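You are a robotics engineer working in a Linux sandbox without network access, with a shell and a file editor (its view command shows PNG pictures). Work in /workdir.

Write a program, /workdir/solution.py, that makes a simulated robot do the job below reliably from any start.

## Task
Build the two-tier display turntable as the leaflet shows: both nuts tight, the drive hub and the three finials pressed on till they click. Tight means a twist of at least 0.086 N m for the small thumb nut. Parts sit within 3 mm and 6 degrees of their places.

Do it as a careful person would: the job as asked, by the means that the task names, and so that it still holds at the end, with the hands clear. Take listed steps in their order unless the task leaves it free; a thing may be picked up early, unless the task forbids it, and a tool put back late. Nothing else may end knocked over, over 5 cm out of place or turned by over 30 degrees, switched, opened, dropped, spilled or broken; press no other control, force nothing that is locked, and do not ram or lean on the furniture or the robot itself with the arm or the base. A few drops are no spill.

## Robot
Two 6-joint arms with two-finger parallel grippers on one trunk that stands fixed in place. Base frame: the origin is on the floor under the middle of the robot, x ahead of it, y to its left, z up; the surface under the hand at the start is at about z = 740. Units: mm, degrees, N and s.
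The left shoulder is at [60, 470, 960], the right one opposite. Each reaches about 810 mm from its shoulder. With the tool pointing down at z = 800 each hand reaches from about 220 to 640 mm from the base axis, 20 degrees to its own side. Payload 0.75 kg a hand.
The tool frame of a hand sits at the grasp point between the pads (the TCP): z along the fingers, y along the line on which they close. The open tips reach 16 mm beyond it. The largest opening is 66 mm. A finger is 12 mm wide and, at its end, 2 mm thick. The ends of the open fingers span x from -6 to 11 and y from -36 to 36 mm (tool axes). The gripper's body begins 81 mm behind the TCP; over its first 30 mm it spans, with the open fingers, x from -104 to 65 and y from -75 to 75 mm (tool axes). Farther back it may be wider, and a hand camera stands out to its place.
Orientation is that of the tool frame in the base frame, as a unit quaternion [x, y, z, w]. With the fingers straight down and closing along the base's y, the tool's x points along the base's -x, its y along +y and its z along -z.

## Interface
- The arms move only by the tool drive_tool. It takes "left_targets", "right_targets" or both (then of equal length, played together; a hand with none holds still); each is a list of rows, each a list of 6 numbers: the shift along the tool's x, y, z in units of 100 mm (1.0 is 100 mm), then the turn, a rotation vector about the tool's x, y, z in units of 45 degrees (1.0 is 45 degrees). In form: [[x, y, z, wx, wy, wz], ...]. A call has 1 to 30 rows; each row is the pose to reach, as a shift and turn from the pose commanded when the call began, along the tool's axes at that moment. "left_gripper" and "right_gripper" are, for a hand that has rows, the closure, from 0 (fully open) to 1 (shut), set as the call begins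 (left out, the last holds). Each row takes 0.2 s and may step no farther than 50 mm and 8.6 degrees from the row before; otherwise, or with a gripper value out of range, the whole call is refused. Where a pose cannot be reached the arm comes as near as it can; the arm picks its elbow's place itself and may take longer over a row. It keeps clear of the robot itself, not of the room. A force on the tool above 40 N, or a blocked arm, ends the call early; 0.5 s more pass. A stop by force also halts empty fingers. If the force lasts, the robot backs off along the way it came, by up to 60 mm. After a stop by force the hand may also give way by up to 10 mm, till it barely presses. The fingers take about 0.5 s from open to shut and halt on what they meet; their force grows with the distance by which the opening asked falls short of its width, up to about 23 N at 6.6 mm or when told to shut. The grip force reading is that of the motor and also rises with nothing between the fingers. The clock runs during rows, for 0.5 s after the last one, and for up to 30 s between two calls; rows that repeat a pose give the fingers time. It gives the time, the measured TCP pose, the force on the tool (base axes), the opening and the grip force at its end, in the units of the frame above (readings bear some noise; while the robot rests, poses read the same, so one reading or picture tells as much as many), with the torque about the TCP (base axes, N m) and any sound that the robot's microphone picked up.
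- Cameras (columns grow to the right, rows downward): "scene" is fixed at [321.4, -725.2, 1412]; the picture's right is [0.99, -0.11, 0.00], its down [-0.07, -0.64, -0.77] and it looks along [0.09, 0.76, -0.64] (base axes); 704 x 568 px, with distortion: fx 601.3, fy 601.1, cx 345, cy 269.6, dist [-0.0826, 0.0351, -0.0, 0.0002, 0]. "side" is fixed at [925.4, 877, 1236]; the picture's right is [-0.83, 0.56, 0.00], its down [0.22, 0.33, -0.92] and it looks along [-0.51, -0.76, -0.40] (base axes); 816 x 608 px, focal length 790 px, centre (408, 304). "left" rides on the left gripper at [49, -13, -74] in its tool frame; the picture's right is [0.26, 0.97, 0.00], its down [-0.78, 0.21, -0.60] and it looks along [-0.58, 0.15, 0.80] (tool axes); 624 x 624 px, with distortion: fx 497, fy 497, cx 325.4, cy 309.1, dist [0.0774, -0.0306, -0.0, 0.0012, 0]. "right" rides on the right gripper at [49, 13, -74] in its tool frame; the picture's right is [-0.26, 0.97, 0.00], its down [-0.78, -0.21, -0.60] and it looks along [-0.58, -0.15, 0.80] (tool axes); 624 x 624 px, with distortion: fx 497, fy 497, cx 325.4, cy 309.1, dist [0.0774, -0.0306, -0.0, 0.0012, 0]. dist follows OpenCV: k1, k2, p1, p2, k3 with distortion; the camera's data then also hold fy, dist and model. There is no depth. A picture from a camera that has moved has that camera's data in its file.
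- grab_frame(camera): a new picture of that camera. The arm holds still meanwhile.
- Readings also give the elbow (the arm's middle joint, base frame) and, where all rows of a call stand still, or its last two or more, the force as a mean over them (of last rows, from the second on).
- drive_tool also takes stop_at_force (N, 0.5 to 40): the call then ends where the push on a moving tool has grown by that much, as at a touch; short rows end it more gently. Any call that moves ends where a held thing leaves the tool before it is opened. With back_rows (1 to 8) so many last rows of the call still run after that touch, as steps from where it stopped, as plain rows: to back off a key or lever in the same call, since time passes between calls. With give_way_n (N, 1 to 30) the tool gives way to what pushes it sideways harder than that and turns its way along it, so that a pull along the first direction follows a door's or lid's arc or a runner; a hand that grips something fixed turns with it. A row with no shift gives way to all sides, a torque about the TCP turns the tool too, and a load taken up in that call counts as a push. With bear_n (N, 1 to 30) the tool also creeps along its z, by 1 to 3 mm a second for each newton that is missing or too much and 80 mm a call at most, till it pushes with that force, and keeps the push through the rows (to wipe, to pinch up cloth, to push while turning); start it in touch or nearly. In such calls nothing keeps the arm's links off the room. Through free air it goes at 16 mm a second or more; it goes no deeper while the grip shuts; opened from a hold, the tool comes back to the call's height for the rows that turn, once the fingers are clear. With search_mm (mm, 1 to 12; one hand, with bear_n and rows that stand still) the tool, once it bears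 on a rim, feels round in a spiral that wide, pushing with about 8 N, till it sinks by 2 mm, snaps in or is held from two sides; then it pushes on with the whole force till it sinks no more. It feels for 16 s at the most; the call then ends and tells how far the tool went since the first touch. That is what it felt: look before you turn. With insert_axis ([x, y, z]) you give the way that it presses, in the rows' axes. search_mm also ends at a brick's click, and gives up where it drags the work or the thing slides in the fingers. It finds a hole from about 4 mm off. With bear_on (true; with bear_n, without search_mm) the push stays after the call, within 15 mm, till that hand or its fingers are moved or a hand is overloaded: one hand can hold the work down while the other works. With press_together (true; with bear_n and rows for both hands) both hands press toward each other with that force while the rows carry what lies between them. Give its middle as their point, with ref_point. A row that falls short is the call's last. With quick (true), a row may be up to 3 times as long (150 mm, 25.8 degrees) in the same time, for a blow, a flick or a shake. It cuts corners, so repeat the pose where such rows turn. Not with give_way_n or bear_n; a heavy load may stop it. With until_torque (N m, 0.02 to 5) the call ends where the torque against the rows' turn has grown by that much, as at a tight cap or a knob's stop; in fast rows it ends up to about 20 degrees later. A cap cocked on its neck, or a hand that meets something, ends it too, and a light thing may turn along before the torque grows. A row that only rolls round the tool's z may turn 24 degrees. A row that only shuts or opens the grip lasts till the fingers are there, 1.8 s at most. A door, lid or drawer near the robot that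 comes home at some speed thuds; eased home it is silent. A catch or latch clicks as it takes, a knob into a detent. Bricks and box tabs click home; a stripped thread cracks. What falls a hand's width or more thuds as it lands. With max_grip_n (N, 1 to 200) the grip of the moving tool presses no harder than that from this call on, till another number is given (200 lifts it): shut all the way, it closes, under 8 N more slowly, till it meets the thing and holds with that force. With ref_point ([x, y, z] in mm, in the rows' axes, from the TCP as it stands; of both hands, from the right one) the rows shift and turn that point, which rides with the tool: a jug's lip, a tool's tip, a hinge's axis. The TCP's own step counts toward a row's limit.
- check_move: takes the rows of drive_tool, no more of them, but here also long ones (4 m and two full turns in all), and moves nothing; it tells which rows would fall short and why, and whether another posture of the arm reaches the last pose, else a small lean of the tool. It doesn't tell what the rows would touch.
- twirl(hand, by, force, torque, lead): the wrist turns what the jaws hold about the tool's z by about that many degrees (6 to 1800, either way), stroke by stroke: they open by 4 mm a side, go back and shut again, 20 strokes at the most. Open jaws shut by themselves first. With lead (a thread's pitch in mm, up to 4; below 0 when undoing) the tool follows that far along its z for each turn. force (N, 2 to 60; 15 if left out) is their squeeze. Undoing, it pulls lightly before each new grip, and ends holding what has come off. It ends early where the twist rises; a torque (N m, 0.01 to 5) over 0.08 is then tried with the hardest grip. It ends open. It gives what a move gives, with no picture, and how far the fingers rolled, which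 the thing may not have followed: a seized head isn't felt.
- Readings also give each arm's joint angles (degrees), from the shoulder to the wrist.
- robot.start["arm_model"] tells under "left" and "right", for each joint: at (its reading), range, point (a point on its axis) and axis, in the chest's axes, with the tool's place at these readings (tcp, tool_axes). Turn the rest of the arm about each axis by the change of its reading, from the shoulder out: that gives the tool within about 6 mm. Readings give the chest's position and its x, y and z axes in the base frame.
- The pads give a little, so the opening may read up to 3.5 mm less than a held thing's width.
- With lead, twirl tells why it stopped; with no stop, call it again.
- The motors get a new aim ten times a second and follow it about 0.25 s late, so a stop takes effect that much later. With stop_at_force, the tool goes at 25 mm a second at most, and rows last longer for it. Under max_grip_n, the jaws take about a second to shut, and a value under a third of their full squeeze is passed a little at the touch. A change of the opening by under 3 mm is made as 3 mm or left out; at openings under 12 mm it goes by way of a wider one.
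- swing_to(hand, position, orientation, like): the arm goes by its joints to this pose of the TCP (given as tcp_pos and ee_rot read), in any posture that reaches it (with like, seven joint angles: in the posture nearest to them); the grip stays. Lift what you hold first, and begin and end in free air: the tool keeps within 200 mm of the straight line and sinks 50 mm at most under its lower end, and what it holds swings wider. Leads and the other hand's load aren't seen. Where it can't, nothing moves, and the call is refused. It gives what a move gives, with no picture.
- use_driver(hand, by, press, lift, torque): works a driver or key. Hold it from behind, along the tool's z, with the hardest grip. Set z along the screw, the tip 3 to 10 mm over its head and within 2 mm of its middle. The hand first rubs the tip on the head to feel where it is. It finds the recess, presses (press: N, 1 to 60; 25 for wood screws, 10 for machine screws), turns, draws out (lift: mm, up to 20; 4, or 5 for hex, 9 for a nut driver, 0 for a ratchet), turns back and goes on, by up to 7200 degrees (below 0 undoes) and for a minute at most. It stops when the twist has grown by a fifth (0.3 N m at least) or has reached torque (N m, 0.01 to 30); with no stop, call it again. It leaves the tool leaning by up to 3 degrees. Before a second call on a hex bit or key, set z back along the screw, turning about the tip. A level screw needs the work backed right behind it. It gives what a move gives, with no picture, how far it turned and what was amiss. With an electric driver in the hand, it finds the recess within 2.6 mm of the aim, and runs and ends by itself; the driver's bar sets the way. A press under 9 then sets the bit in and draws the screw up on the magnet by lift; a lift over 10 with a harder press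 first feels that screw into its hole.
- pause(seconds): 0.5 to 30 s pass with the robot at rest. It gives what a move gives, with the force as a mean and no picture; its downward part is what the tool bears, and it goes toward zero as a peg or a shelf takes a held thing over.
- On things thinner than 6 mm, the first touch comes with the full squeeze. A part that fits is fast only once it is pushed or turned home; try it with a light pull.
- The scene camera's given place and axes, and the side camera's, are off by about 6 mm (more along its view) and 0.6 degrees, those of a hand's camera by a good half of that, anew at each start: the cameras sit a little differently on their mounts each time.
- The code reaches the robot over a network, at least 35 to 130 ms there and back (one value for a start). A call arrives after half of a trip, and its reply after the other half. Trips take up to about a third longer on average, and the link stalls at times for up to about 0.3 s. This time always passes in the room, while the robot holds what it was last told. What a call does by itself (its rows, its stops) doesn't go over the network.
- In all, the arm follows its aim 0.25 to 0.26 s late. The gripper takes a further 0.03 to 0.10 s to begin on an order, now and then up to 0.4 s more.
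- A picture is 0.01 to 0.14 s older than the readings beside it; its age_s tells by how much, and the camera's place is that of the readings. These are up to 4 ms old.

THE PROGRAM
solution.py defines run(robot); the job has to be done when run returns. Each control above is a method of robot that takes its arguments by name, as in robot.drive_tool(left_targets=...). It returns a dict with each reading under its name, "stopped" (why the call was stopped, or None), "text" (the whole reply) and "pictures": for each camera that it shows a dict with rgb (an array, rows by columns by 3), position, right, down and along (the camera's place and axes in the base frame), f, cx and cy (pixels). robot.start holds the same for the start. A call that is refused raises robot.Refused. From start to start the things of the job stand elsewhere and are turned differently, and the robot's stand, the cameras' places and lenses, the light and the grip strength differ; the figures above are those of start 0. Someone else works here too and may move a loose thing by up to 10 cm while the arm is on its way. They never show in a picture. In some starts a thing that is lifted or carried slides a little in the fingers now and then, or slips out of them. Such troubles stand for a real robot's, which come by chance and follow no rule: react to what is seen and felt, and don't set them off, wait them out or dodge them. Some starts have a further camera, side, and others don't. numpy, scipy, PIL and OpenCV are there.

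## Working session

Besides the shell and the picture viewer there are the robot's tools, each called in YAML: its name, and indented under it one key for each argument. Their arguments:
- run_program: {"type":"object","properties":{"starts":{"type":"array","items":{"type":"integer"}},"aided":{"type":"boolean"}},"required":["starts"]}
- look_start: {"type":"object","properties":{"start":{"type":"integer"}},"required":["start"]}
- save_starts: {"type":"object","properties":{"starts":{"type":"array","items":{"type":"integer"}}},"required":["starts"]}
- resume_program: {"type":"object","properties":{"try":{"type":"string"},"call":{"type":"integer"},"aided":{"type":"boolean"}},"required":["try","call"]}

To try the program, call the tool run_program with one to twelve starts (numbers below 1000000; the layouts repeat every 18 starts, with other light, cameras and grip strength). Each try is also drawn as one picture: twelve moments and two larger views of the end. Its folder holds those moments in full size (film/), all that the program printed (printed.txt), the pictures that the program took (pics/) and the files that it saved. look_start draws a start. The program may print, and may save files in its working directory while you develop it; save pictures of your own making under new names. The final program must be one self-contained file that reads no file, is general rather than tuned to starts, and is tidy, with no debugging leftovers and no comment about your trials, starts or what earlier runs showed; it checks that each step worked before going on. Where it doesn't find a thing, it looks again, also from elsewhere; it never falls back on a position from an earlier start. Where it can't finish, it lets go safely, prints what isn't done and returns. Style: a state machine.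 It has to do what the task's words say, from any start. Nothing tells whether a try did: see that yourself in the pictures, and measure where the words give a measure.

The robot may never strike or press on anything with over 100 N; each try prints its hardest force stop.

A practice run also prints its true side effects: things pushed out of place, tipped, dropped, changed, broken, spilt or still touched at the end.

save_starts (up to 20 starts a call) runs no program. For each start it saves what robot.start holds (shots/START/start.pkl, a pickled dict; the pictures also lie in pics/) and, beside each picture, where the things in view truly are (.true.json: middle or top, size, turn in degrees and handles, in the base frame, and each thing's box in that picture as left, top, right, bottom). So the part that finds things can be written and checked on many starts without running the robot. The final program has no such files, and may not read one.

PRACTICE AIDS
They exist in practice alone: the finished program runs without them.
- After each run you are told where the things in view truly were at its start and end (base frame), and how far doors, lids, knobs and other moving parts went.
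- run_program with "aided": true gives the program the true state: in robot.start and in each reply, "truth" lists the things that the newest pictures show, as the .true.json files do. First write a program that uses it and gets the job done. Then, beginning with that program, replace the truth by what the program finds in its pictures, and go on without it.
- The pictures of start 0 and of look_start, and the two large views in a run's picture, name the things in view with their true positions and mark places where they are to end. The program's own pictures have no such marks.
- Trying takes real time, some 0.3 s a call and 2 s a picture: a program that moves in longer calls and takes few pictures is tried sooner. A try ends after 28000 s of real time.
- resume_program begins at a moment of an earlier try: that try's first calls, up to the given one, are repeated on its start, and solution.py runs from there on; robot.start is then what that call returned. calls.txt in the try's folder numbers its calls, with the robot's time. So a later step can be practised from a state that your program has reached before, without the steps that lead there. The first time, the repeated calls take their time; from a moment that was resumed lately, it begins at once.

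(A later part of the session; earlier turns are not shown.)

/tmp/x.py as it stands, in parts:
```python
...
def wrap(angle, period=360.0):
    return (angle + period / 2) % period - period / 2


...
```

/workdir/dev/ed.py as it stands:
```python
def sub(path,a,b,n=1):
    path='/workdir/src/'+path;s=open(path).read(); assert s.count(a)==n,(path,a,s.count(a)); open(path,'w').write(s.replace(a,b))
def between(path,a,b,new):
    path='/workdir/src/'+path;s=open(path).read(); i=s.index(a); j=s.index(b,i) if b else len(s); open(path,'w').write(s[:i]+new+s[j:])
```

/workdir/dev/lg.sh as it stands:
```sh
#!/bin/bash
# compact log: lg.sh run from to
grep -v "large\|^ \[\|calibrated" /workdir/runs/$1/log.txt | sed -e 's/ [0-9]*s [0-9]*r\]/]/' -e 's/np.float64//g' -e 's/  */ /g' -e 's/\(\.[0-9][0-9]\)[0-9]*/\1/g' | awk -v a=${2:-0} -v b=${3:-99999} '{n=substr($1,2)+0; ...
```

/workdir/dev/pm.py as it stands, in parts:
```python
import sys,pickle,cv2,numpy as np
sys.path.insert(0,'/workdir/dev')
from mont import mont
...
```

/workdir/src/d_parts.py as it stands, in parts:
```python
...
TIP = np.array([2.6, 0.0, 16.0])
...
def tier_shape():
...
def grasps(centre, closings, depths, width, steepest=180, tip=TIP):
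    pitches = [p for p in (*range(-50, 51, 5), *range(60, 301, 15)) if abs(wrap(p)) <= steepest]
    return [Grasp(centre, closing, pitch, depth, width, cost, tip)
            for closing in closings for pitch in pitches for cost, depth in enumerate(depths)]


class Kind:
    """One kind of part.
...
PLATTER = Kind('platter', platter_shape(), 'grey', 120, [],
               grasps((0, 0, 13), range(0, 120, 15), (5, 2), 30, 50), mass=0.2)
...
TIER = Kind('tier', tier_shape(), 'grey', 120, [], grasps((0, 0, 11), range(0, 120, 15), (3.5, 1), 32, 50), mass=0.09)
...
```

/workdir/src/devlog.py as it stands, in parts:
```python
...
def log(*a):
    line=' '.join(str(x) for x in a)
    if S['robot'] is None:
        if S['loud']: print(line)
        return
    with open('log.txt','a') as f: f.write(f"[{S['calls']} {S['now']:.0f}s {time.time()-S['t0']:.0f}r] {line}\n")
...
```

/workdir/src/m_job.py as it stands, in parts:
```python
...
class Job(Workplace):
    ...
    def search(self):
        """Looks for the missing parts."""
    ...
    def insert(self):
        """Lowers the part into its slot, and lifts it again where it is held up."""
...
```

View /tmp/a.png

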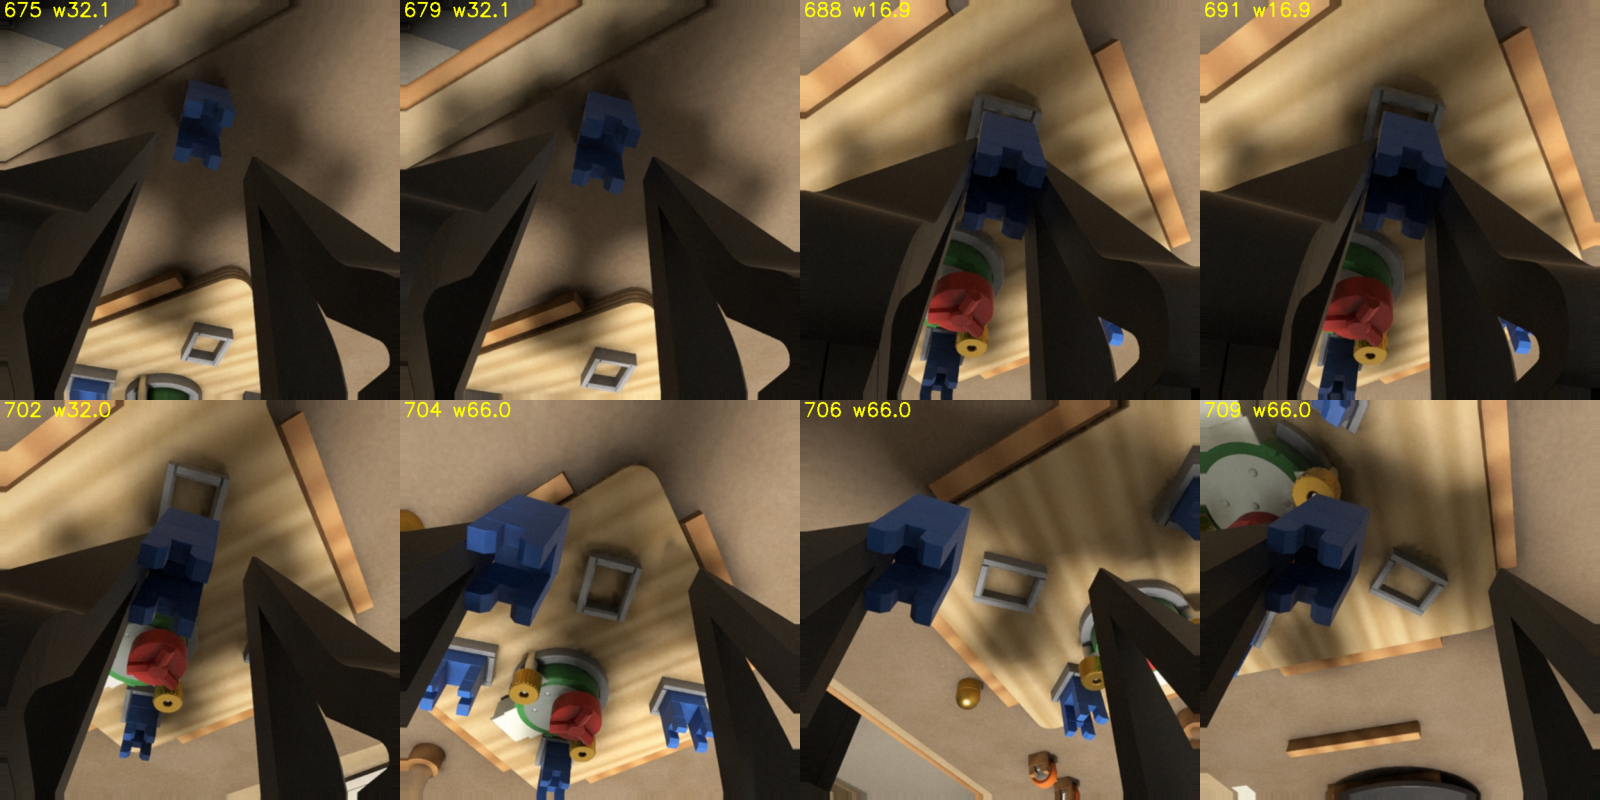

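```bash
cd /workdir; cat src/d_parts.py
```

```text
from c_view import *  # dev

# ---------------------------------------------------------------------------
# The kit: the shape of each part, how it can lie, and how it can be held
# ---------------------------------------------------------------------------

TABLE_TOP, MAT, PLATE = 740.0, 9.0, 11.5
MOTOR_AT, STUD_SPAN, STUD_TOP = -14.05, 28.85, 30.15
SOCKET_RADIUS, PILLAR_RADIUS = 68.1, 52.15
TOOL_DOWN = np.diag([-1.0, 1.0, -1.0, 1.0])
TIP = np.array([2.6, 0.0, 16.0])


def polar(r, angle):
    return r * np.cos(np.radians(angle)), r * np.sin(np.radians(angle))


def base_shape():
    s, outline = Shape(2.5), []
    for k in range(4):
        corner = rz(90 * k) @ shift(82.7, 82.7)
        s.circle(12.3, 0, corner, 0, 90)
        s.line(*apply(rz(90 * k), [(95, -82.7, 0), (95, 82.7, 0)]))
        outline += [apply(corner, (*polar(12.3, a), 0))[:2] for a in (0, 30, 60, 90)]
    s.prism(outline, -PLATE, 0, edges=False)
    wall = [(0, 0), (0, 6.73), (4, 7.93), (4, 0), (1.2, 7.93)]
    for k in range(4):
        for i, (a, b) in enumerate([(12.4, 9.4), (9.4, 12.4)] * 2):
            at = rz(45 + 90 * k) @ shift(SOCKET_RADIUS) @ rz(90 * i)
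            s.solid(apply(at, [(a + x, side * (b + x), z) for x, z in wall for side in (-1, 1)]), 'grey')
            for x, z in wall[:4]:
                s.line(*apply(at, [(a + x, -b - x, z), (a + x, b + x, z)]))
            s.line(*apply(at, [(a + 4, b + 4, 0), (a + 4, b + 4, 7.93)]))
    at, angles = shift(0, MOTOR_AT), np.linspace(-52.7, 232.7, 13)
    for a, b in zip(angles, angles[1:]):
        s.prism([polar(25.85, a), polar(30.9, a), polar(30.9, b), polar(25.85, b)], 0, 7.7, 'grey', at, False)
    for z in (0, 7.7):
        for r in (25.3, 30.9):
            s.circle(r, z, at, angles[0], angles[-1])
        for a in angles[[0, -1]]:
            s.line(*apply(at, [(*polar(25.3, a), z), (*polar(30.9, a), z)]))
    for side in (-1, 1):
        s.lathe([(3.4, 0), (3.4, 18.64)], None, at @ shift(side * STUD_SPAN), [1])
        s.lathe([(2.03, 18.64), (2.03, 28.4), (1.0, STUD_TOP)], None, at @ shift(side * STUD_SPAN), [2])
    return s


def motor_shape():
    s = Shape(2)
    s.lathe([(24.67, 0), (24.67, 18.74)], 'green')
    s.lathe([(19.7, 18.74), (19.7, 18.94)], rims=[1])
    ear = [(21, -8.7), (32.45, -5), (33.6, -2.5), (33.6, 2.5), (32.45, 5), (21, 8.7)]
    for at in (rz(0), rz(180)):
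        s.circle(2.24, 19, at @ shift(STUD_SPAN))
        s.prism(ear, 18.2, 19, None, at, False)
        for a, b in zip(ear, ear[1:]):
            s.line(*apply(at, [(*a, 19), (*b, 19)]))
    s.lathe([(4.56, 18.74), (4.56, 23.3)], None, shift(0, -MOTOR_AT))
    s.lathe([(3.03, 23.3), (3.03, 34.1), (2.3, 34.9)], None, shift(0, -MOTOR_AT), [1])
    s.box(-13.57, 13.57, -29.7, -21.5, 0.3, 18.4)
    s.box(-11.8, 11.8, -40.15, -29.7, 3.4, 17.7)
    for side in (-1, 1):
        s.box(side * 3.2, side * 8, -47.1, -40.15, 10.1, 10.9)
    return s


def nut_shape():
    s = Shape(1.0)
    s.lathe([(7.33, 0), (7.55, 0.4), (7.55, 11.4), (7.33, 11.8)], 'brass', rims=[0, 3])
    for z in (0, 11.8):
        s.circle(2.5, z)
    return s


def hub_shape():
    s = Shape(1.2)
    s.lathe([(14.04, 0), (14.04, 9.35)], 'red')
    s.lathe([(5, 9.35), (5, 13.6), (4, 14.64)], 'red', rims=[0, 2])
    s.circle(3.2, 0)
    for k in range(3):
        rib = [(-3, 9.35), (3, 9.35), (3, 11.3), (0.86, 14.63), (-0.86, 14.63), (-3, 11.3)]
        s.prism(rib, 3, 13.8, 'red', rz(120 * k + 90) @ rx(90))
    return s


def fork_shape(block, slot, top, colour):
    """Two slotted walls that take a roller's axle, which lies along x."""
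    s = Shape(1.5)
    if block:
        s.box(-12, 12, -9, 9, 0, block, colour)
    for x in (-12, 6):
        s.box(x, x + 6, -9, 9, block, slot, colour)
        for side in (-1, 1):
            prong = np.array([(2.8, slot), (9, slot), (9, top), (4.8, top), (2.8, top - 2)]) * [side, 1]
            s.prism(prong, x, x + 6, colour, rz(90) @ rx(90))
    return s


def roller_shape(s, at=np.eye(4)):
    s.lathe([(10.9, -5), (12, -3.9), (12, 3.9), (10.9, 5)], 'orange', at, [0, 3])
    s.lathe([(8.85, -5.1), (8.85, 5.1)], None, at)
    s.lathe([(2.5, -11.6), (2.5, 11.6)], None, at)
    return s


def platter_shape():
    s = Shape(2.5)
    s.lathe([(90, 0), (90, 5)], 'grey')
    s.lathe([(14.9, 5), (14.9, 24.1)], 'grey')
    s.lathe([(19.7, -7), (19.7, 0)], 'grey', rims=[0])
    for k in range(3):
        at = rz(120 * k) @ shift(PILLAR_RADIUS)
        s.lathe([(9, 5), (9, 19.3)], 'grey', at, [1])
        s.circle(4.9, 19.3, at)
    return s


def pillar_shape(s, body, top):
    s.lathe([(3.5, 0), (4.5, 1), (4.5, 13.3)], body, rims=[0])
    s.lathe([(8, 63.6), (8, 63.8)], top, rims=[1])
    s.lathe([(3.97, 63.8), (3.97, 75.1), (2.55, 77.75)], top, rims=[0, 2])
    s.circle(8, 13.3)
    s.spacing *= 4 if body else 1
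    s.lathe([(8, 13.3), (8, 63.6)], body, rims=[])
    return s


def holder_shape():
    s = Shape(1.5)
    s.lathe([(12.4, 0), (12.4, 13)])
    return s


def cradle_shape():
    return fork_shape(0, 10.85, 18.4, None)


def tier_shape():
    s = Shape(2.5)
    s.lathe([(66, 0), (66, 4.9)], 'grey')
    s.lathe([(16, 4.9), (16, 19.7)], 'grey')
    for k in range(3):
        s.circle(4.35, 4.9, rz(120 * k) @ shift(PILLAR_RADIUS))
    return s


def finial_shape():
    s = Shape(1.0)
    s.lathe([(8.96, 0), (8.96, 10)], 'brass', rims=[0])
    s.ball(8.96, 10, 'brass')
    s.circle(4, 0)
    return s


def finger_solids(width):
    blade = [(8.38, 0.0, 15.76), (-1.37, -0.14, 15.41), (8.19, 1.56, 16.32), (-1.37, 1.5, 15.61),
             (14.46, 15.62, -15.27), (-21.68, 5.58, -40.1), (-22, 22, -40), (21, 5, -40), (19, 26, -40)]
    root = [(x, y, z) for x, z in ((20, -36), (27.5, -43), (29, -52), (20, -66), (-22, -66), (-24, -40))
            for y in (4, 28)]
    return [(np.array(solid) + [0, width / 2, 0]) * [1, side, 1] for side in (-1, 1) for solid in (blade, root)]


@lru_cache(maxsize=None)
def finger_shape(width):
    s = Shape()
    for k, solid in enumerate(finger_solids(width)):
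        s.solid(solid, 'black')
        for a, b in ((0, 1), (1, 5), (2, 4)) if k % 2 == 0 else ():
            s.line(solid[a], solid[b])
    return s.close()


@lru_cache(maxsize=None)
def hand_points(width):
    """Points on the finger tips, on the rest of the fingers, and on the gripper's body and cameras."""
    rings = []
    for s in (0, 0.05, 0.11, 0.18, 0.26, 0.36, 0.48, 0.62, 0.8, 1.0, 1.25):
        blade = finger_solids(width)[2]
        ring = blade[[0, 2, 3, 1]] * (1 - s) + blade[[7, 8, 6, 5]] * s
        ring[1, 1] += 4 * min(s, max(1 - s, 0))
        ring = np.concatenate([np.linspace(ring[i - 1], ring[i], 2 + int(4 * s), False) for i in range(4)])
        rings.append(np.r_[ring, ring * [1, -1, 1]])
    rail = [(x, y, z) for x, z in ((-18, -98), (-18, -77), (-6, -77), (6, -77), (18, -77), (18, -98))
            for y in np.linspace(-75, 75, 13)]
    outline = [(-110, -118), (-102, -97), (-89, -103), (-76, -109), (-62, -115), (-50, -117), (-38, -87), (-28, -87),
               (31, -85), (44, -82), (56, -73), (65, -84)]
    cameras = [(x, y, z) for x, z in outline for y in np.linspace(-24, 24, 5)]
    wrist = [(*polar(36, angle), z) for angle in range(0, 360, 30) for z in range(-215, -120, 18)]
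    body = rail + cameras + wrist
    return np.concatenate(rings[:5]), np.concatenate(rings[5:]), np.array(body, float)


class Grasp:
    """The tool's pose in a part's frame, and the part's width between the fingers."""

    def __init__(self, centre, closing, pitch, depth, width, cost, tip):
        self.pose = shift(*centre) @ rz(closing) @ ry(pitch) @ TOOL_DOWN @ shift(*(depth * UP - tip))
        self.width, self.cost = width, cost

    def clears(self, shape):
        tips, fingers, body = (apply(self.pose, points) for points in hand_points(round(self.width + 2)))
        return shape.clearance(np.r_[tips, fingers]).min() > 0.3 and shape.clearance(body).min() > 6


def grasps(centre, closings, depths, width, steepest=180, tip=TIP):
    pitches = [p for p in (*range(-50, 51, 5), *range(60, 301, 15)) if abs(wrap(p)) <= steepest]
    return [Grasp(centre, closing, pitch, depth, width, cost, tip)
            for closing in closings for pitch in pitches for cost, depth in enumerate(depths)]


class Kind:
    """One kind of part.

    period is the turn about z that leaves it the same (0: any), and flip is another such turn.
    faint is the least score of a fit that still counts as seeing it.
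    """

    def __init__(self, name, shape, colour, period, rests=(), holds=(), flip=None, count=1, mass=0.02):
        self.name, self.shape, self.colour, self.period = name, shape.close(), colour, period
        self.count, self.mass, self.skin = count, mass, np.r_[shape.corners, shape.edges[::3, :3]]
        self.faint = 0.25 if colour in ('grey', 'steel') else 0.32
        self.grasps = [grasp for grasp in holds if grasp.clears(shape)]
        self.rests = [shift(z=-apply(r, shape.corners)[:, 2].min()) @ r for r in (np.eye(4), *rests)]
        self.flips = [np.eye(4)] + ([] if flip is None else [flip])
        self.symmetries = np.array([f @ rz(a) for f in self.flips for a in np.arange(0, 360, period or 15)])

    def nearest(self, pose, other):
        """Of the poses that look the same as pose, the one that is turned least from other."""
        options = []
        for flip in self.flips:
            m = (inv(pose @ flip) @ other)[:2, :2]
            angle = heading((m[0, 0] + m[1, 1], m[1, 0] - m[0, 1]))
            options.append(pose @ flip @ rz(angle - wrap(angle, self.period) if self.period else angle))
        return max(options, key=lambda option: (option[:3, :3] * other[:3, :3]).sum())

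    def miss(self, pose, goal):
        """How far a pose is from a goal, in mm and in degrees."""
        pose, centre = self.nearest(pose, goal), self.shape.centre
        return norm(apply(pose, centre) - apply(goal, centre)), norm(to_twist(inv(goal) @ pose)[3:])


BASE = Kind('base', base_shape(), None, 360)
CRADLE = Kind('cradle', cradle_shape(), None, 180)
HOLDER = Kind('holder', holder_shape(), None, 0)
MOTOR = Kind('motor', motor_shape(), 'green', 360, [rx(-162), ry(80), ry(-80), rx(-90)],
             grasps((0, 0, 14), (52, -52, 128, -128), (4, 2), 49.3), mass=0.09)
NUT = Kind('nut', nut_shape(), 'brass', 0, [ry(90)], grasps((0, 0, 5.9), [0], (2.5, 1), 15.1, tip=TIP * [0.3, 1, 1]),
           flip=shift(z=11.8) @ rx(180), count=2)
HUB = Kind('hub', hub_shape(), 'red', 120, [rx(180), ry(90)],
           grasps((0, 0, 5), range(0, 120, 15), (2.5, 1), 28.1))
BRACKET = Kind('bracket', fork_shape(15.8, 27.4, 35, 'blue'), 'blue', 180, [rx(90), ry(90), rx(180)],
               grasps((0, 0, 18), [90], (5, 2), 24) + grasps((0, 0, 14), [0], (3, 0), 18), count=4)
ROLLER = Kind('roller', roller_shape(Shape()), 'orange', 0, [ry(90), ry(38.5)], grasps((0, 0, 0), [0], (5, 3), 24),
              flip=rx(180), count=4)
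PLATTER = Kind('platter', platter_shape(), 'grey', 120, [],
               grasps((0, 0, 13), range(0, 120, 15), (5, 2), 30, 50), mass=0.2)
PILLAR = Kind('pillar', pillar_shape(Shape(), 'steel', 'steel'), 'steel', 0, [ry(90)],
              grasps((0, 0, 50), [0], (5, 2), 16), count=3)
TIER = Kind('tier', tier_shape(), 'grey', 120, [], grasps((0, 0, 11), range(0, 120, 15), (3.5, 1), 32, 50), mass=0.09)
FINIAL = Kind('finial', finial_shape(), 'brass', 0, [ry(90)], grasps((0, 0, 6), [0], (3, 1), 17.9), count=3)
ROLLER.rests, PILLAR.rests = ROLLER.rests[1:], PILLAR.rests[1:]
IN_CRADLE, PILLAR_UPENDED = shift(z=13.35) @ ry(90), shift(z=77.1) @ rx(180)
CRADLED = Kind('cradled', roller_shape(cradle_shape(), IN_CRADLE), 'orange', 180)
STANDING = Kind('standing', pillar_shape(holder_shape(), None, 'grey'), 'grey', 0)

# Parts that are laid out in a fixture: the fixture, the part's pose in it, and the two of them together.
SEATS = {ROLLER: (CRADLE, IN_CRADLE, CRADLED), PILLAR: (HOLDER, np.eye(4), STANDING)}
SEATED = {together: kind for kind, (_, _, together) in SEATS.items()}

# The leaflet's steps: a kind of part, the kind that it goes on, its places there, and how high above them it enters.
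STEPS = [(MOTOR, BASE, [shift(0, MOTOR_AT, 0.5)], 11.5),
         (NUT, BASE, [shift(side * STUD_SPAN, MOTOR_AT, 19.5) for side in (-1, 1)], 10.7),
         (HUB, MOTOR, [shift(0, -MOTOR_AT, 25.4)], 9.5),
         (BRACKET, BASE, [rz(45 + 90 * k) @ shift(SOCKET_RADIUS) for k in range(4)], 8.0),
         (ROLLER, BRACKET, [shift(z=29.9) @ ry(90)], 14.0),
         (PLATTER, HUB, [shift(z=16.0) @ rz(-30)], 5.6),
         (PILLAR, PLATTER, [rz(120 * k) @ shift(PILLAR_RADIUS, 0, 6) for k in range(3)], 13.5),
         (TIER, PLATTER, [shift(z=69.8)], 14.0),
         (FINIAL, TIER, [rz(120 * k) @ shift(PILLAR_RADIUS, 0, 4.9) for k in range(3)], 9.4)]

# How high above its place a part may rest until it is screwed or pressed home.
STANDS_PROUD = {NUT: 7.5, HUB: 4.0, FINIAL: 4.0}
```

```bash
cd /workdir; cat src/k_plan.py; grep -n "def finger_shape" -B8 -A22 src/*.py | cut -d- -f3- | cut -c1-160
```

```text
from j_scene import *  # dev

# ---------------------------------------------------------------------------
# Planning: which part goes where, by which arm, and whether it is set down on the way
# ---------------------------------------------------------------------------

HOVER, STEEPEST, RELAY_COST, CLEARING_COST = 42.0, 52.0, 9.0, 12.0
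FOREARM_POINTS = np.array([(x, y, -42) for x in range(100, 290, 20) for y in (-20, 0, 20)])


class Transfer:
    """One pick and place: the part, the arm, the grasp, the tool's pose at the pick, and the slot."""

    def __init__(self, thing, arm, grasp, tool, slot):
        self.thing, self.arm, self.grasp, self.tool, self.slot = thing, arm, grasp, tool, slot
        self.origin = Slot(thing.kind, None, thing.pose, 13 * (thing.kind in SEATS), False)
        self.held, self.goal, self.tries = None, None, 0

    @property
    def target(self):
        """The tool's pose when the held part has reached its goal."""
        return self.goal @ inv(self.held)

    @property
    def point(self):
        """Where the held part is, in the tool's frame."""
        return self.held[:3, 3]

    @property
    def holding(self):
        return self.held is not None and abs(self.arm.width + 1 - self.grasp.width) < 2.5


def tilt_of(poses):
    return np.degrees(np.arccos(np.clip(-poses[..., 2, 2], -1, 1)))


def posture_costs(arm, tools, widths, spare, heights, least_gap=0.4):
    """How awkward it is for an arm to work at each of some tool poses, opening by spare there; inf where it can't."""
    costs, tilt = np.full(len(tools), np.inf), tilt_of(tools)
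    wrist = tools[:, :3, 3] - WRIST_TO_TCP * tools[:, :3, 2] - arm.shoulder
    index = np.flatnonzero((tilt < STEEPEST) & (np.linalg.norm(wrist, axis=1) < UPPER_ARM + FOREARM + 15))
    if not len(index):
        return costs
    q = arm.joints(tools[index])
    room = np.minimum(np.minimum(q - JOINT_LOW, JOINT_HIGH - q).min(1), arm.room(shift(z=30) @ tools[index]))
    costs[index] = np.where(room > 0, (tilt[index] / 20)**2 + 6 * ramp(q[:, 2], 62, 31)**3 + 5 * ramp(room, 10, 0)**2
                            + (q[:, 3] / 60)**2 + (q[:, 5] / 170)**2, np.inf)
    costs[index[heights.gap(arm.frames(arm.inverse(tools[index]))[2], FOREARM_POINTS, 12) < 0]] = np.inf
    for width in np.unique(widths):
        index = np.flatnonzero(np.isfinite(costs) & (widths == width))
        if len(index):
            gap = np.minimum.reduce([heights.hand_gap(tools[index] @ shift(z=-back), width + more)
                                     for back, more in ((0, 0), (0, spare), (12, spare), (25, spare))])
            roomy = heights.hand_gap(tools[index], width + spare + 4, 2) > 0
            costs[index] += np.where(gap > least_gap, 2 * ramp(gap, 3, 0.4) + 3 * ~roomy + 4 * (gap < 0), np.inf)
    return costs


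def widest_opening(heights, tool, width):
    """How far the fingers can open around a part."""
    poses = np.array([tool @ shift(z=-back) for back in (0, 10, 20)])
    for spare in (14, 11, 8):
        if heights.hand_gap(poses, width + spare, 1).min() > 0.3:
            return min(width + spare, FULL_OPENING)
    return width + 6


def best_goal(arm, move, held, heights):
    """Of the poses in which a held part fills its slot, the one that suits the arm best, or None."""
    goals = move.slot.pose @ move.thing.kind.symmetries
    tools = goals @ inv(held)
    costs = posture_costs(arm, tools, move.grasp.width, 4, heights, -2.5)
    costs += np.abs(arm.joints(tools) - arm.q).max(1) / 200
    return goals[costs.argmin()] if np.isfinite(costs.min()) else None


def stance(arms, point, tip, rolls, opening, heights):
    """The arm and the tool's pose, as upright as can be, with which a point of the tool works at a point."""
    options = []
    for arm in arms:
        frame = shift(*point) @ rz(heading(point - arm.shoulder))
        tools = np.array([frame @ ry(-tilt) @ TOOL_DOWN @ rz(roll) @ shift(*-tip)
                          for tilt in range(0, 50, 2) for roll in rolls])
        costs = posture_costs(arm, tools, opening, 0, heights, -2.5) + 0.1 * tilt_of(tools)
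        options.append((costs.min(), arm, tools[costs.argmin()]))
    return min(options, key=lambda option: option[0])[1:]


class Planner:
    """Chooses the next transfer. A table holds a cost for each arm and grasp."""

    def __init__(self, scene, arms):
        self.scene, self.arms = scene, arms

    def table(self, kind, pose, heights):
        """The table for holding a part at a pose in the best way, and the tool's poses for it."""
        holds = np.array([grasp.pose for grasp in kind.grasps])
        tools = pose @ kind.symmetries[:, None] @ holds
        widths = np.tile([grasp.width for grasp in kind.grasps], len(tools))
        costs = np.array([posture_costs(arm, tools.reshape(-1, 4, 4), widths, 6, heights) for arm in self.arms])
        costs = costs.reshape(len(self.arms), *tools.shape[:2])
        for arm, failed in self.scene.failures:
            apart = inv(failed) @ tools
            near = np.linalg.norm(apart[..., :3, 3], axis=-1) < 25
            alike = 1 + 2 * (np.abs(apart[..., 1, 1]) > 0.9) + 3 * (apart[..., 2, 2] > 0.98)
            costs[self.arms.index(arm)] += near * alike
        return (costs.min(1) + [0.7 * grasp.cost for grasp in kind.grasps],
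                tools[costs.argmin(1), np.arange(len(holds))])

    def pick_cost(self, thing, heights):
        return self.table(thing.kind, thing.pose, heights)[0].min()

    def transfer(self, thing, options):
        """The cheapest transfer of a part, from pairs of a table and a slot; None if none can be done."""
        pick, tools = self.table(thing.kind, thing.pose, self.scene.heights(thing))
        place, slot = min(options, key=lambda option: (pick + option[0]).min(), default=(np.inf, None))
        if np.isinf((pick + place).min()):
            return None
        a, g = np.unravel_index((pick + place).argmin(), pick.shape)
        log('plan', thing.kind.name, thing.centre.round(), self.arms[a].side, 'to', slot.pose[:3, 3].round(), slot.final,  # dev
            'costs', round(pick[a, g], 1), round(place[a, g], 1), 'tilt', round(tilt_of(tools[a, g])))  # dev
        return Transfer(thing, self.arms[a], thing.kind.grasps[g], tools[a, g], slot)

    def perches(self, heights):
        """Points between two like fixtures on which the tier can lie."""
        disc = np.array([(*polar(r, angle), 0) for r in range(0, 72, 7) for angle in range(0, 360, 6)])
        points = [np.r_[(a.centre + b.centre)[:2] / 2, 2 * a.centre[2] - a.bottom] for kind in (HOLDER, CRADLE)
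                  for a, b in combinations(self.scene.all(kind), 2) if norm(a.centre - b.centre) < 125]
        return [point for point in points if heights.under(point + disc, 3).max() < point[2] + 3]

    def spots(self, radius, inset, heights, avoid):
        """Free points of the mat: some that both arms reach, and some that suit one of them."""
        spots, chosen = heights.free_spots(radius), []
        spots = spots[(self.scene.ground.inset(spots) > inset) & (np.linalg.norm(spots - avoid[:2], axis=1) > 170)]
        far = np.array([np.linalg.norm(spots - arm.shoulder[:2], axis=1) for arm in self.arms])
        for rating in (far.max(0),) * 4 + tuple(np.abs(far - 470) + 0.3 * far[::-1]) * 2:
            if len(spots) and np.isfinite(rating.min()):
                chosen.append(np.r_[spots[rating.argmin()], heights.floor])
                rating[np.linalg.norm(spots - chosen[-1][:2], axis=1) < 45] = np.inf
        return chosen

    def relay_slots(self, thing, rests, heights, avoid):
        """Slots in which a part can be set down to be taken anew."""
        kind, slots = thing.kind, []
        for rest in rests:
            rest, upright = shift(*-apply(rest, kind.shape.centre)[:2]) @ rest, rest[2, 2] > 0.99
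            radius = np.linalg.norm(apply(rest, kind.shape.corners)[:, :2], axis=1).max()
            points = self.spots(radius + 12, 25 if upright else 60, heights, avoid)
            points += self.perches(heights) if kind is TIER else []
            slots += [Slot(kind, None, shift(*point) @ rz(yaw) @ rest, 0, False) for point in points
                      for yaw in range(0, max(kind.period, 1) if upright else 360, 20 if upright else 30)]
        return slots

    def relay(self, thing, place, heights, direct=(), avoid=np.zeros(3)):
        """The first transfer toward a place, with up to two stops, or a direct one if that is cheaper."""
        kind = thing.kind
        slots = [slot for slot in self.scene.empty_seats(kind, thing) if norm((slot.pose[:3, 3] - avoid)[:2]) > 170]
        for rests in ([], kind.rests[:1], kind.rests[1:])[not slots:]:
            slots += self.relay_slots(thing, rests, heights, avoid)
            tables = [self.table(kind, slot.pose, heights)[0] for slot in slots]
            best = place
            for _ in range(2):
                onward = [table + (table + best).min() + RELAY_COST for table in tables]
                best = np.min([place, *onward], axis=0)
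            move = self.transfer(thing, [*direct, *zip(onward, slots)])
            if move:
                return move
        return None

    def set_aside(self, thing, avoid=np.zeros(3)):
        """A transfer to a spot where a part can wait for its turn."""
        future = self.scene.ahead(thing.kind)
        heights = future.heights(thing)
        place = self.table(thing.kind, future.open_slots(thing.kind)[0].pose, heights)[0]
        return self.relay(thing, place, heights, avoid=avoid)

    def make_way(self, thing):
        """A transfer of another part that stands in the way of the hand, where that is worth while."""
        cost = self.pick_cost(thing, self.scene.heights(thing))
        near = sorted((other for other in self.scene.loose(*PARTS) if other is not thing),
                      key=lambda other: norm(other.centre - thing.centre) - other.kind.shape.radius)[:4]
        groups = [group for count in (1, 2, 3) for group in combinations(near, count) if cost > CLEARING_COST * count]
        costs = [self.pick_cost(thing, self.scene.heights(thing, *group)) + CLEARING_COST * len(group)
                 for group in groups]
        blockers = dict.fromkeys(other for k in np.argsort(costs) if costs[k] < cost for other in groups[k])
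        return next(filter(None, (self.set_aside(other, thing.centre) for other in blockers)), None)

    def look_ahead(self, kind):
        """A transfer that saves a part of a later step from being shut in behind the build, or None."""
        loose = self.scene.loose(*PARTS)
        for thing in self.scene.loose(*PARTS[PARTS.index(kind) + 1:]):
            if thing.assessed is not thing.pose:
                now, later = (self.pick_cost(thing, scene.heights(thing, *loose))
                              for scene in (self.scene, self.scene.ahead(thing.kind)))
                move = later > now + 6 and (self.make_way(thing) or self.set_aside(thing))
                if move:
                    return move
                thing.assessed = None if later > now + 6 else thing.pose
        return None

    def advance(self, things, slots):
        """The next transfer for some like parts and their open slots, or None. Hard slots come first."""
        kind, heights = things[0].kind, [self.scene.heights(thing) for thing in things]
        picks = [self.table(kind, thing.pose, around)[0] for thing, around in zip(things, heights)]
        around = heights[0] if len(things) == 1 else self.scene.heights()
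        places = [self.table(kind, slot.pose, around)[0] for slot in slots]
        direct = np.array([[(pick + place).min() for place in places] for pick in picks])
        least = np.array([[pick.min() + place.min() + RELAY_COST for place in places] for pick in picks])
        pairs = list(zip(*linear_sum_assignment(np.minimum(np.minimum(direct, least + 5), 1e3))))
        easy = [pair for pair in pairs if direct[pair] < least[pair] + 3]
        pairs.sort(key=lambda pair: (picks[pair[0]].min() > CLEARING_COST,
                                     -places[pair[1]].min() if pair in easy else least[pair]))
        for i, j in pairs:
            options = [(places[j], slots[j])]
            move = self.make_way(things[i]) or (self.transfer(things[i], options) if (i, j) in easy else
                                                self.relay(things[i], places[j], heights[i], options))
            if move:
                return move
        return None
    blade = [(8.38, 0.0, 15.76), (-1.37, -0.14, 15.41), (8.19, 1.56, 16.32), (-1.37, 1.5, 15.61),
             (14.46, 15.62, -15.27), (-21.68, 5.58, -40.1), (-22, 22, -40), (21, 5, -40), (19, 26, -40)]
    root = [(x, y, z) for x, z in ((20, -36), (27.5, -43), (29, -52), (20, -66), (-22, -66), (-24, -40))
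            for y in (4, 28)]
    return [(np.array(solid) + [0, width / 2, 0]) * [1, side, 1] for side in (-1, 1) for solid in (blade, root)]


@lru_cache(maxsize=None)
src/d_parts.py:164:def finger_shape(width):
    s = Shape()
    for k, solid in enumerate(finger_solids(width)):
        s.solid(solid, 'black')
        for a, b in ((0, 1), (1, 5), (2, 4)) if k % 2 == 0 else ():
            s.line(solid[a], solid[b])
    return s.close()


@lru_cache(maxsize=None)
def hand_points(width):
    """Points on the finger tips, on the rest of the fingers, and on the gripper's body and cameras."""
    rings = []
    for s in (0, 0.05, 0.11, 0.18, 0.26, 0.36, 0.48, 0.62, 0.8, 1.0, 1.25):
        blade = finger_solids(width)[2]
        ring = blade[[0, 2, 3, 1]] * (1 - s) + blade[[7, 8, 6, 5]] * s
        ring[1, 1] += 4 * min(s, max(1 - s, 0))
        ring = np.concatenate([np.linspace(ring[i - 1], ring[i], 2 + int(4 * s), False) for i in range(4)])
        rings.append(np.r_[ring, ring * [1, -1, 1]])
    rail = [(x, y, z) for x, z in ((-18, -98), (-18, -77), (-6, -77), (6, -77), (18, -77), (18, -98))
            for y in np.linspace(-75, 75, 13)]
    outline = [(-110, -118), (-102, -97), (-89, -103), (-76, -109), (-62, -115), (-50, -117), (-38, -87), (-28, -87),
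               (31, -85), (44, -82), (56, -73), (65, -84)]
```

```bash
cd /workdir; export OMP_NUM_THREADS=1; grep -n "def trace" -A8 src/devlog.py; grep -E "^\[?(68[3-9]|69[0-9]|70[0-3])\b" runs/046_start54/trace.txt | cut -c1-250; cat > /tmp/s.py <<'E'
import glob,re,collections
c=collections.Counter();w=collections.defaultdict(list)
for f in sorted(glob.glob('/workdir/runs/0[2-4]*/log.txt')):
    cur=None
    for l in open(f):
        m=re.search(r'plan (\w+) .* tilt (\d+)',l)
        if m: cur=(m[1],int(m[2]))
        m=re.search(r'gripped ([\d.]+) ([\d.]+)',l)
        if m and cur and cur[0]=='bracket': c[(m[2],cur[1]//5*5)]+=1;w[(m[2],cur[1]//5*5)].append(float(m[1]))
for k in sorted(c): print(k,c[k],min(w[k]),round(sum(w[k])/len(w[k]),2),max(w[k]))
E
python /tmp/s.py
```

```text
19:def trace(arm):
20-    if S['robot'] is None: return
21-    r=arm.reply
22-    with open('trace.txt','a') as f: f.write(f"[{S['calls']} {r['t']:.1f}] {arm.side[0]} p{arm.pose[:3,3].round(1)} q{arm.q.round(2)} lag{(arm.q-arm.aim).round(2)} w{arm.width} F{r[arm.side+'_contact_force']} T{r[arm.side+'_wrist_torque']}\n")
23-class Spy:
24-    def __init__(s,robot,calls=0):
25-        s.r=robot;s.start=robot.start;s.Refused=robot.Refused;S['robot']=s;S['calls']=calls;S['t0']=time.time()
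26-    def __getattr__(s,name):
27-        if name.startswith('__'): raise AttributeError(name)
[683 1002.4] l p[300.3 202.4 772.4] q[ 48.57  25.7  114.78  -1.81  43.63   3.61] lag[-0.04  0.27 -0.46 -0.09  0.51  0.09] w16.9 F[0.9, -2.2, 5.0] T[0.1, 0.07, -0.04]
[684 1003.2] l p[299.9 202.7 772.4] q[ 48.57  25.68 114.8   -1.78  43.74   3.53] lag[ 0.    1.94  0.57  0.07 -0.01 -0.17] w16.9 F[-1.6, 1.3, -5.6] T[-0.21, -0.15, 0.05]
[685 1004.0] l p[300.2 202.2 779.9] q[ 48.59  24.62 114.63  -1.78  44.89   3.52] lag[-0.04  2.29  0.64 -0.02 -0.13 -0.03] w16.9 F[0.0, 0.8, -7.7] T[-0.22, -0.11, 0.01]
[686 1004.8] l p[300.2 202.2 796.9] q[ 48.6   22.19 114.33  -1.82  47.61   3.69] lag[-0.03  2.33  0.68  0.28 -0.24 -0.39] w16.9 F[-1.4, 1.4, -7.5] T[-0.17, -0.13, -0.04]
[687 1007.7] l p[437.6 133.8 806.9] q[42.43 44.27 70.63 -3.09 70.33 -5.22] lag[-0.03  0.33  0.49 -0.03  0.14 -0.15] w16.9 F[-7.3, 7.0, 2.8] T[0.09, 0.21, 0.03]
[689 1008.8] l p[440.  131.9 804.4] q[42.29 44.85 70.01 -2.77 70.01 -5.49] lag[ 0.04  0.46  0.62 -0.01  0.5   0.14] w16.9 F[-12.1, 11.0, 2.0] T[0.2, 0.15, -0.03]
[690 1009.5] l p[441.2 131.8 799.2] q[42.29 45.41 70.02 -3.01 69.3  -5.5 ] lag[-0.22  0.47 -0.54  0.19  0.59 -0.06] w16.9 F[3.7, -2.0, 4.2] T[0.05, 0.15, 0.05]
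[692 1010.6] l p[440.3 131.1 795.1] q[42.48 45.75 70.23 -3.2  68.73 -5.2 ] lag[-0.11  0.63 -0.69  0.1   0.76 -0.3 ] w16.9 F[2.6, -1.6, 3.4] T[0.1, 0.23, 0.05]
[693 1011.4] l p[439.9 131.5 791.8] q[42.48 45.74 70.92 -3.19 67.73 -5.19] lag[ 0.14  0.36 -0.2  -0.26  0.3   0.34] w16.9 F[2.1, -3.9, 3.8] T[0.21, 0.14, -0.01]
[694 1012.2] l p[440.7 131.2 788.9] q[42.37 46.12 70.79 -2.99 67.42 -5.39] lag[ 0.04  0.41  0.69 -0.05  0.39  0.14] w17.0 F[-14.9, 13.2, 2.6] T[-0.09, -0.06, 0.0]
[695 1013.0] l p[441.2 131.2 786. ] q[42.37 46.47 70.72 -3.11 67.11 -5.4 ] lag[-0.17  0.48  0.29  0.15  0.42 -0.02] w17.0 F[-8.4, 8.4, 2.6] T[0.14, 0.23, 0.09]
[696 1013.7] l p[440.7 131.1 784.4] q[42.38 46.5  71.01 -3.01 66.7  -5.4 ] lag[-0.17  0.4  -0.27 -0.07 -0.04 -0.03] w17.0 F[9.4, -7.2, 6.4] T[0.13, 0.11, 0.01]
[697 1014.5] l p[440.7 131.2 784.4] q[42.4  46.5  71.02 -3.07 66.7  -5.39] lag[-0.01  1.78  0.06 -0.03  0.22 -0.07] w17.0 F[-2.4, 3.2, 1.8] T[-0.29, -0.1, 0.01]
[698 1016.2] l p[443.8 134.1 784.6] q[42.03 46.47 71.01 -3.37 66.62 -5.4 ] lag[-0.38  1.75  0.06 -0.33  0.14 -0.08] w31.6 F[7.5, -4.3, -1.2] T[0.25, 0.11, -0.04]
[699 1017.0] l p[443.9 134.2 784.7] q[42.   46.46 71.02 -3.36 66.63 -5.48] lag[-0.06  2.66  0.44  0.04 -0.02 -0.16] w31.9 F[7.6, -5.7, -3.9] T[0.06, 0.18, -0.01]
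[700 1017.8] l p[444.3 133.9 797.3] q[42.01 45.49 70.24 -3.37 68.62 -5.49] lag[-0.12  3.08  0.53 -0.07  0.14 -0.01] w32.0 F[1.5, -0.8, -5.6] T[-0.06, -0.11, 0.01]
[701 1018.7] l p[445.6 131.8 825.9] q[42.11 43.25 68.56 -3.38 72.25 -5.49] lag[-0.13  2.91  0.99 -0.18 -0.43  0.01] w32.0 F[-2.6, 1.4, -6.0] T[-0.1, -0.19, -0.02]
[703 1020.7] l p[407.3 145.  828.8] q[43.71 37.77 78.44 -2.59 70.62 -3.29] lag[-0.2   2.63  0.25 -0.07 -0.35 -0.54] w66.0 F[13.3, -11.4, -4.0] T[0.24, 0.15, -0.07]
('18', 0) 3 17.0 17.13 17.2
('18', 5) 48 16.8 17.12 17.4
('18', 10) 5 17.1 17.16 17.3
('18', 15) 4 17.0 17.15 17.2
('18', 20) 9 17.1 17.21 17.4
('18', 35) 2 17.0 17.1 17.2
('24', 0) 72 22.9 23.13 23.4
('24', 5) 10 23.1 23.14 23.2
('24', 10) 3 23.0 23.07 23.2
('24', 15) 2 23.1 23.15 23.2
('24', 20) 2 23.0 23.1 23.2
('24', 45) 5 23.0 23.16 23.2
```

```bash
cd /workdir; export OMP_NUM_THREADS=1; cat > /tmp/e.py <<'E'
import sys;sys.path.insert(0,'/workdir/dev')
from ed import *
sub('d_parts.py','''def grasps(centre, closings, depths, width, steepest=180, tip=TIP):
    pitches = [p for p in (*range(-50, 51, 5), *range(60, 301, 15)) if abs(wrap(p)) <= steepest]
''','''def grasps(centre, closings, depths, width, leans=(0, 180), tip=TIP):
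    pitches = [p for p in (*range(-50, 51, 5), *range(60, 301, 15)) if leans[0] <= abs(wrap(p)) <= leans[1]]
''')
sub('d_parts.py','''BRACKET = Kind(''','''# A finger lies across a bracket's open side at a slant, as an upright one can jam between the two walls.
BRACKET = Kind(''')
sub('d_parts.py','(3, 0), 18), count=4)','(3, 0), 18, (20, 180)), count=4)')
sub('d_parts.py','(5, 2), 30, 50), mass=0.2)','(5, 2), 30, (0, 50)), mass=0.2)')
sub('d_parts.py',"""TIER = Kind('tier', tier_shape(), 'grey', 120, [], grasps((0, 0, 11), range(0, 120, 15), (3.5, 1), 32, 50), mass=0.09)""",
"""TIER = Kind('tier', tier_shape(), 'grey', 120, [],
            grasps((0, 0, 11), range(0, 120, 15), (3.5, 1), 32, (0, 50)), mass=0.09)""")
E
python /tmp/e.py; python -c "
import sys;sys.path.insert(0,'src')
from d_parts import *
print([(k.name,len(k.grasps)) for k in (BRACKET,PLATTER,TIER)])"; bash dev/lg.sh 046_start61 118 250 | cut -c1-330 | grep -v "^.\{0,8\}anchor"
```

```text
[('bracket', 138), ('platter', 318), ('tier', 288)]
[120] gauge motor 0.64 270 [0.33 0.12 0.35] [ 0.05 -0.03 0.02]
[120] plan nut [435. 38. 759.] left to [462. 175. 784.] True costs 0.1 0.1 tilt 5
[122] relocate nut 0.66 113 [-0.64 -0.24 1.28 0.17 0.92 0. ]
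 step 32.0 [31.94 1.02]; step 14.0 [14.78 0.96];
[125] relocate nut 0.66 114 [ 0.03 0.07 0.11 -0.44 0.09 0. ]
 creep 0.0 [7.43 1.84]; creep 0 [-0.1 0.61];
[127] grip at [-0.1 0.61]
[128] gripped 14.1 15.1
[133] held 0.93 [-0.45 -0.43 -0.16 -0.33 0.5 0.03]
 step 21.7 [21.9 1.37]; step 15.7 [16.08 0.69];
[137] held 0.95 [-0.13 0.03 0.3 -0.17 -0.11 0.02]
 step 12.7 [12.71 0.77]; again [12.92 0.98]; again [13.04 0.92]; again [12.59 1.11]; again [12.56 0.86]; creep 0.0 [8.17 1.91]; creep 2.5 [8.05 2.16]; creep 5.0 [7.87 2.18]; creep 7.5 [7.84 2.03];
[146] inserted [11.54 2.03]
[146] BLOCKED 11.5
 creep 0.0 [-1.34 1.43];
[151] held 0.95 [-0.39 -0.01 -0.26 0. 2.19 -0.03]
 step 21.7 [22.33 1.47]; step 15.7 [16.01 1.28];
[155] held 0.96 [-0.06 0.01 0.12 -0.08 0.06 0.01]
 step 12.7 [12.4 0.81]; again [12.32 1.39]; again [13.16 0.34]; creep 0.0 [7.71 0.83]; creep 0 [7.41 1.08]; creep 2.5 [7.21 1.23]; creep 5.0 [6.83 1.38]; creep 7.5 [6.48 1.33];
[165] inserted [10.18 1.33]
[165] BLOCKED 10.2
 creep 0.0 [0.35 0.79];
[170] held 0.96 [-0.12 -0.02 -0.59 0.1 0.89 -0.03]
 step 21.7 [22.76 0.67]; step 15.7 [15.31 0.29];
[174] held 0.97 [-0.06 0. 0.12 -0.2 0.05 0.03]
 step 12.7 [10.96 1.63]; again [12.77 0.51]; creep 0.0 [8.21 0.63]; creep 2.5 [7.52 1.66]; creep 5.0 [7.54 1.67]; creep 7.5 [7. 2.57];
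[182] inserted [10.7 3.43]
[182] BLOCKED 10.7
 creep 0.0 [0.96 0.23]; creep 0 [-0.4 1.02];
[188] held 0.97 [-1.22 0.15 -0.51 0.67 6.73 -0.21]
[190] held 0.96 [-0.14 0.06 0.19 0.15 0.44 -0.04]
 step 21.7 [22.08 0.26]; step 15.7 [16.27 0.86];
[194] held 0.95 [ 0.01 -0.01 -0.02 -0.05 0.08 0.01]
 step 12.7 [13.33 0.92]; again [13.53 1.21]; again [12.97 1.26]; again [13.25 0.67]; creep 0.0 [7.88 0.58]; creep 0 [7.72 0.7 ]; creep 2.5 [7.59 1.06]; creep 5.0 [7.15 1.09]; creep 7.5 [6.8 1.08];
[205] inserted [10.5 1.46]
[205] BLOCKED 10.5
 creep 0.0 [0.42 0.42];
[209] PUT BACK 4.5
[211] held 0.97 [-0.05 -0.07 -0.04 -0.32 0.12 0.09]
 step 11 [11.55 0.76]; step 5 [4.68 0.23];
[214] held 0.96 [ 0.11 -0.02 -0.18 -0.06 0.03 0.02]
 step 2 [2.65 0.85]; creep 0.0 [0.59 0.58];
[216] inserted [-0.21 0.58]
[221] plan nut [434. 38. 760.] left to [461. 175. 783.] True costs 1.6 0.6 tilt 14
[223] relocate nut 0.67 115 [-0.52 0.06 0.08 0.2 -0.23 -0. ]
 step 32.0 [32.74 0.69]; step 15.1 [14.85 0.33];
[226] relocate nut 0.71 117 [ 0.23 -0.16 -0.18 -0.17 0.21 -0. ]
 creep 0.0 [6.87 0.21]; creep 0 [0.59 0.59];
[228] grip at [0.59 0.59]
[229] gripped 14.2 15.1
[234] held 0.96 [-1.11 -0.24 0.1 0.05 -0.08 -0.01]
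 step 21.7 [21.39 0.27]; step 15.7 [14.67 0.89];
[238] held 0.94 [-0.15 0.04 0.27 -0. 0.06 -0. ]
 step 12.7 [12.59 0.53]; creep 0.0 [4.89 0.21]; creep 0 [1.84 0.3 ]; creep 0 [1.76 0.24]; creep 2.5 [1.67 0.21]; creep 5.0 [1.57 0.33]; creep 7.5 [1.6 0.22];
[245] inserted [5.3 0.22]
```

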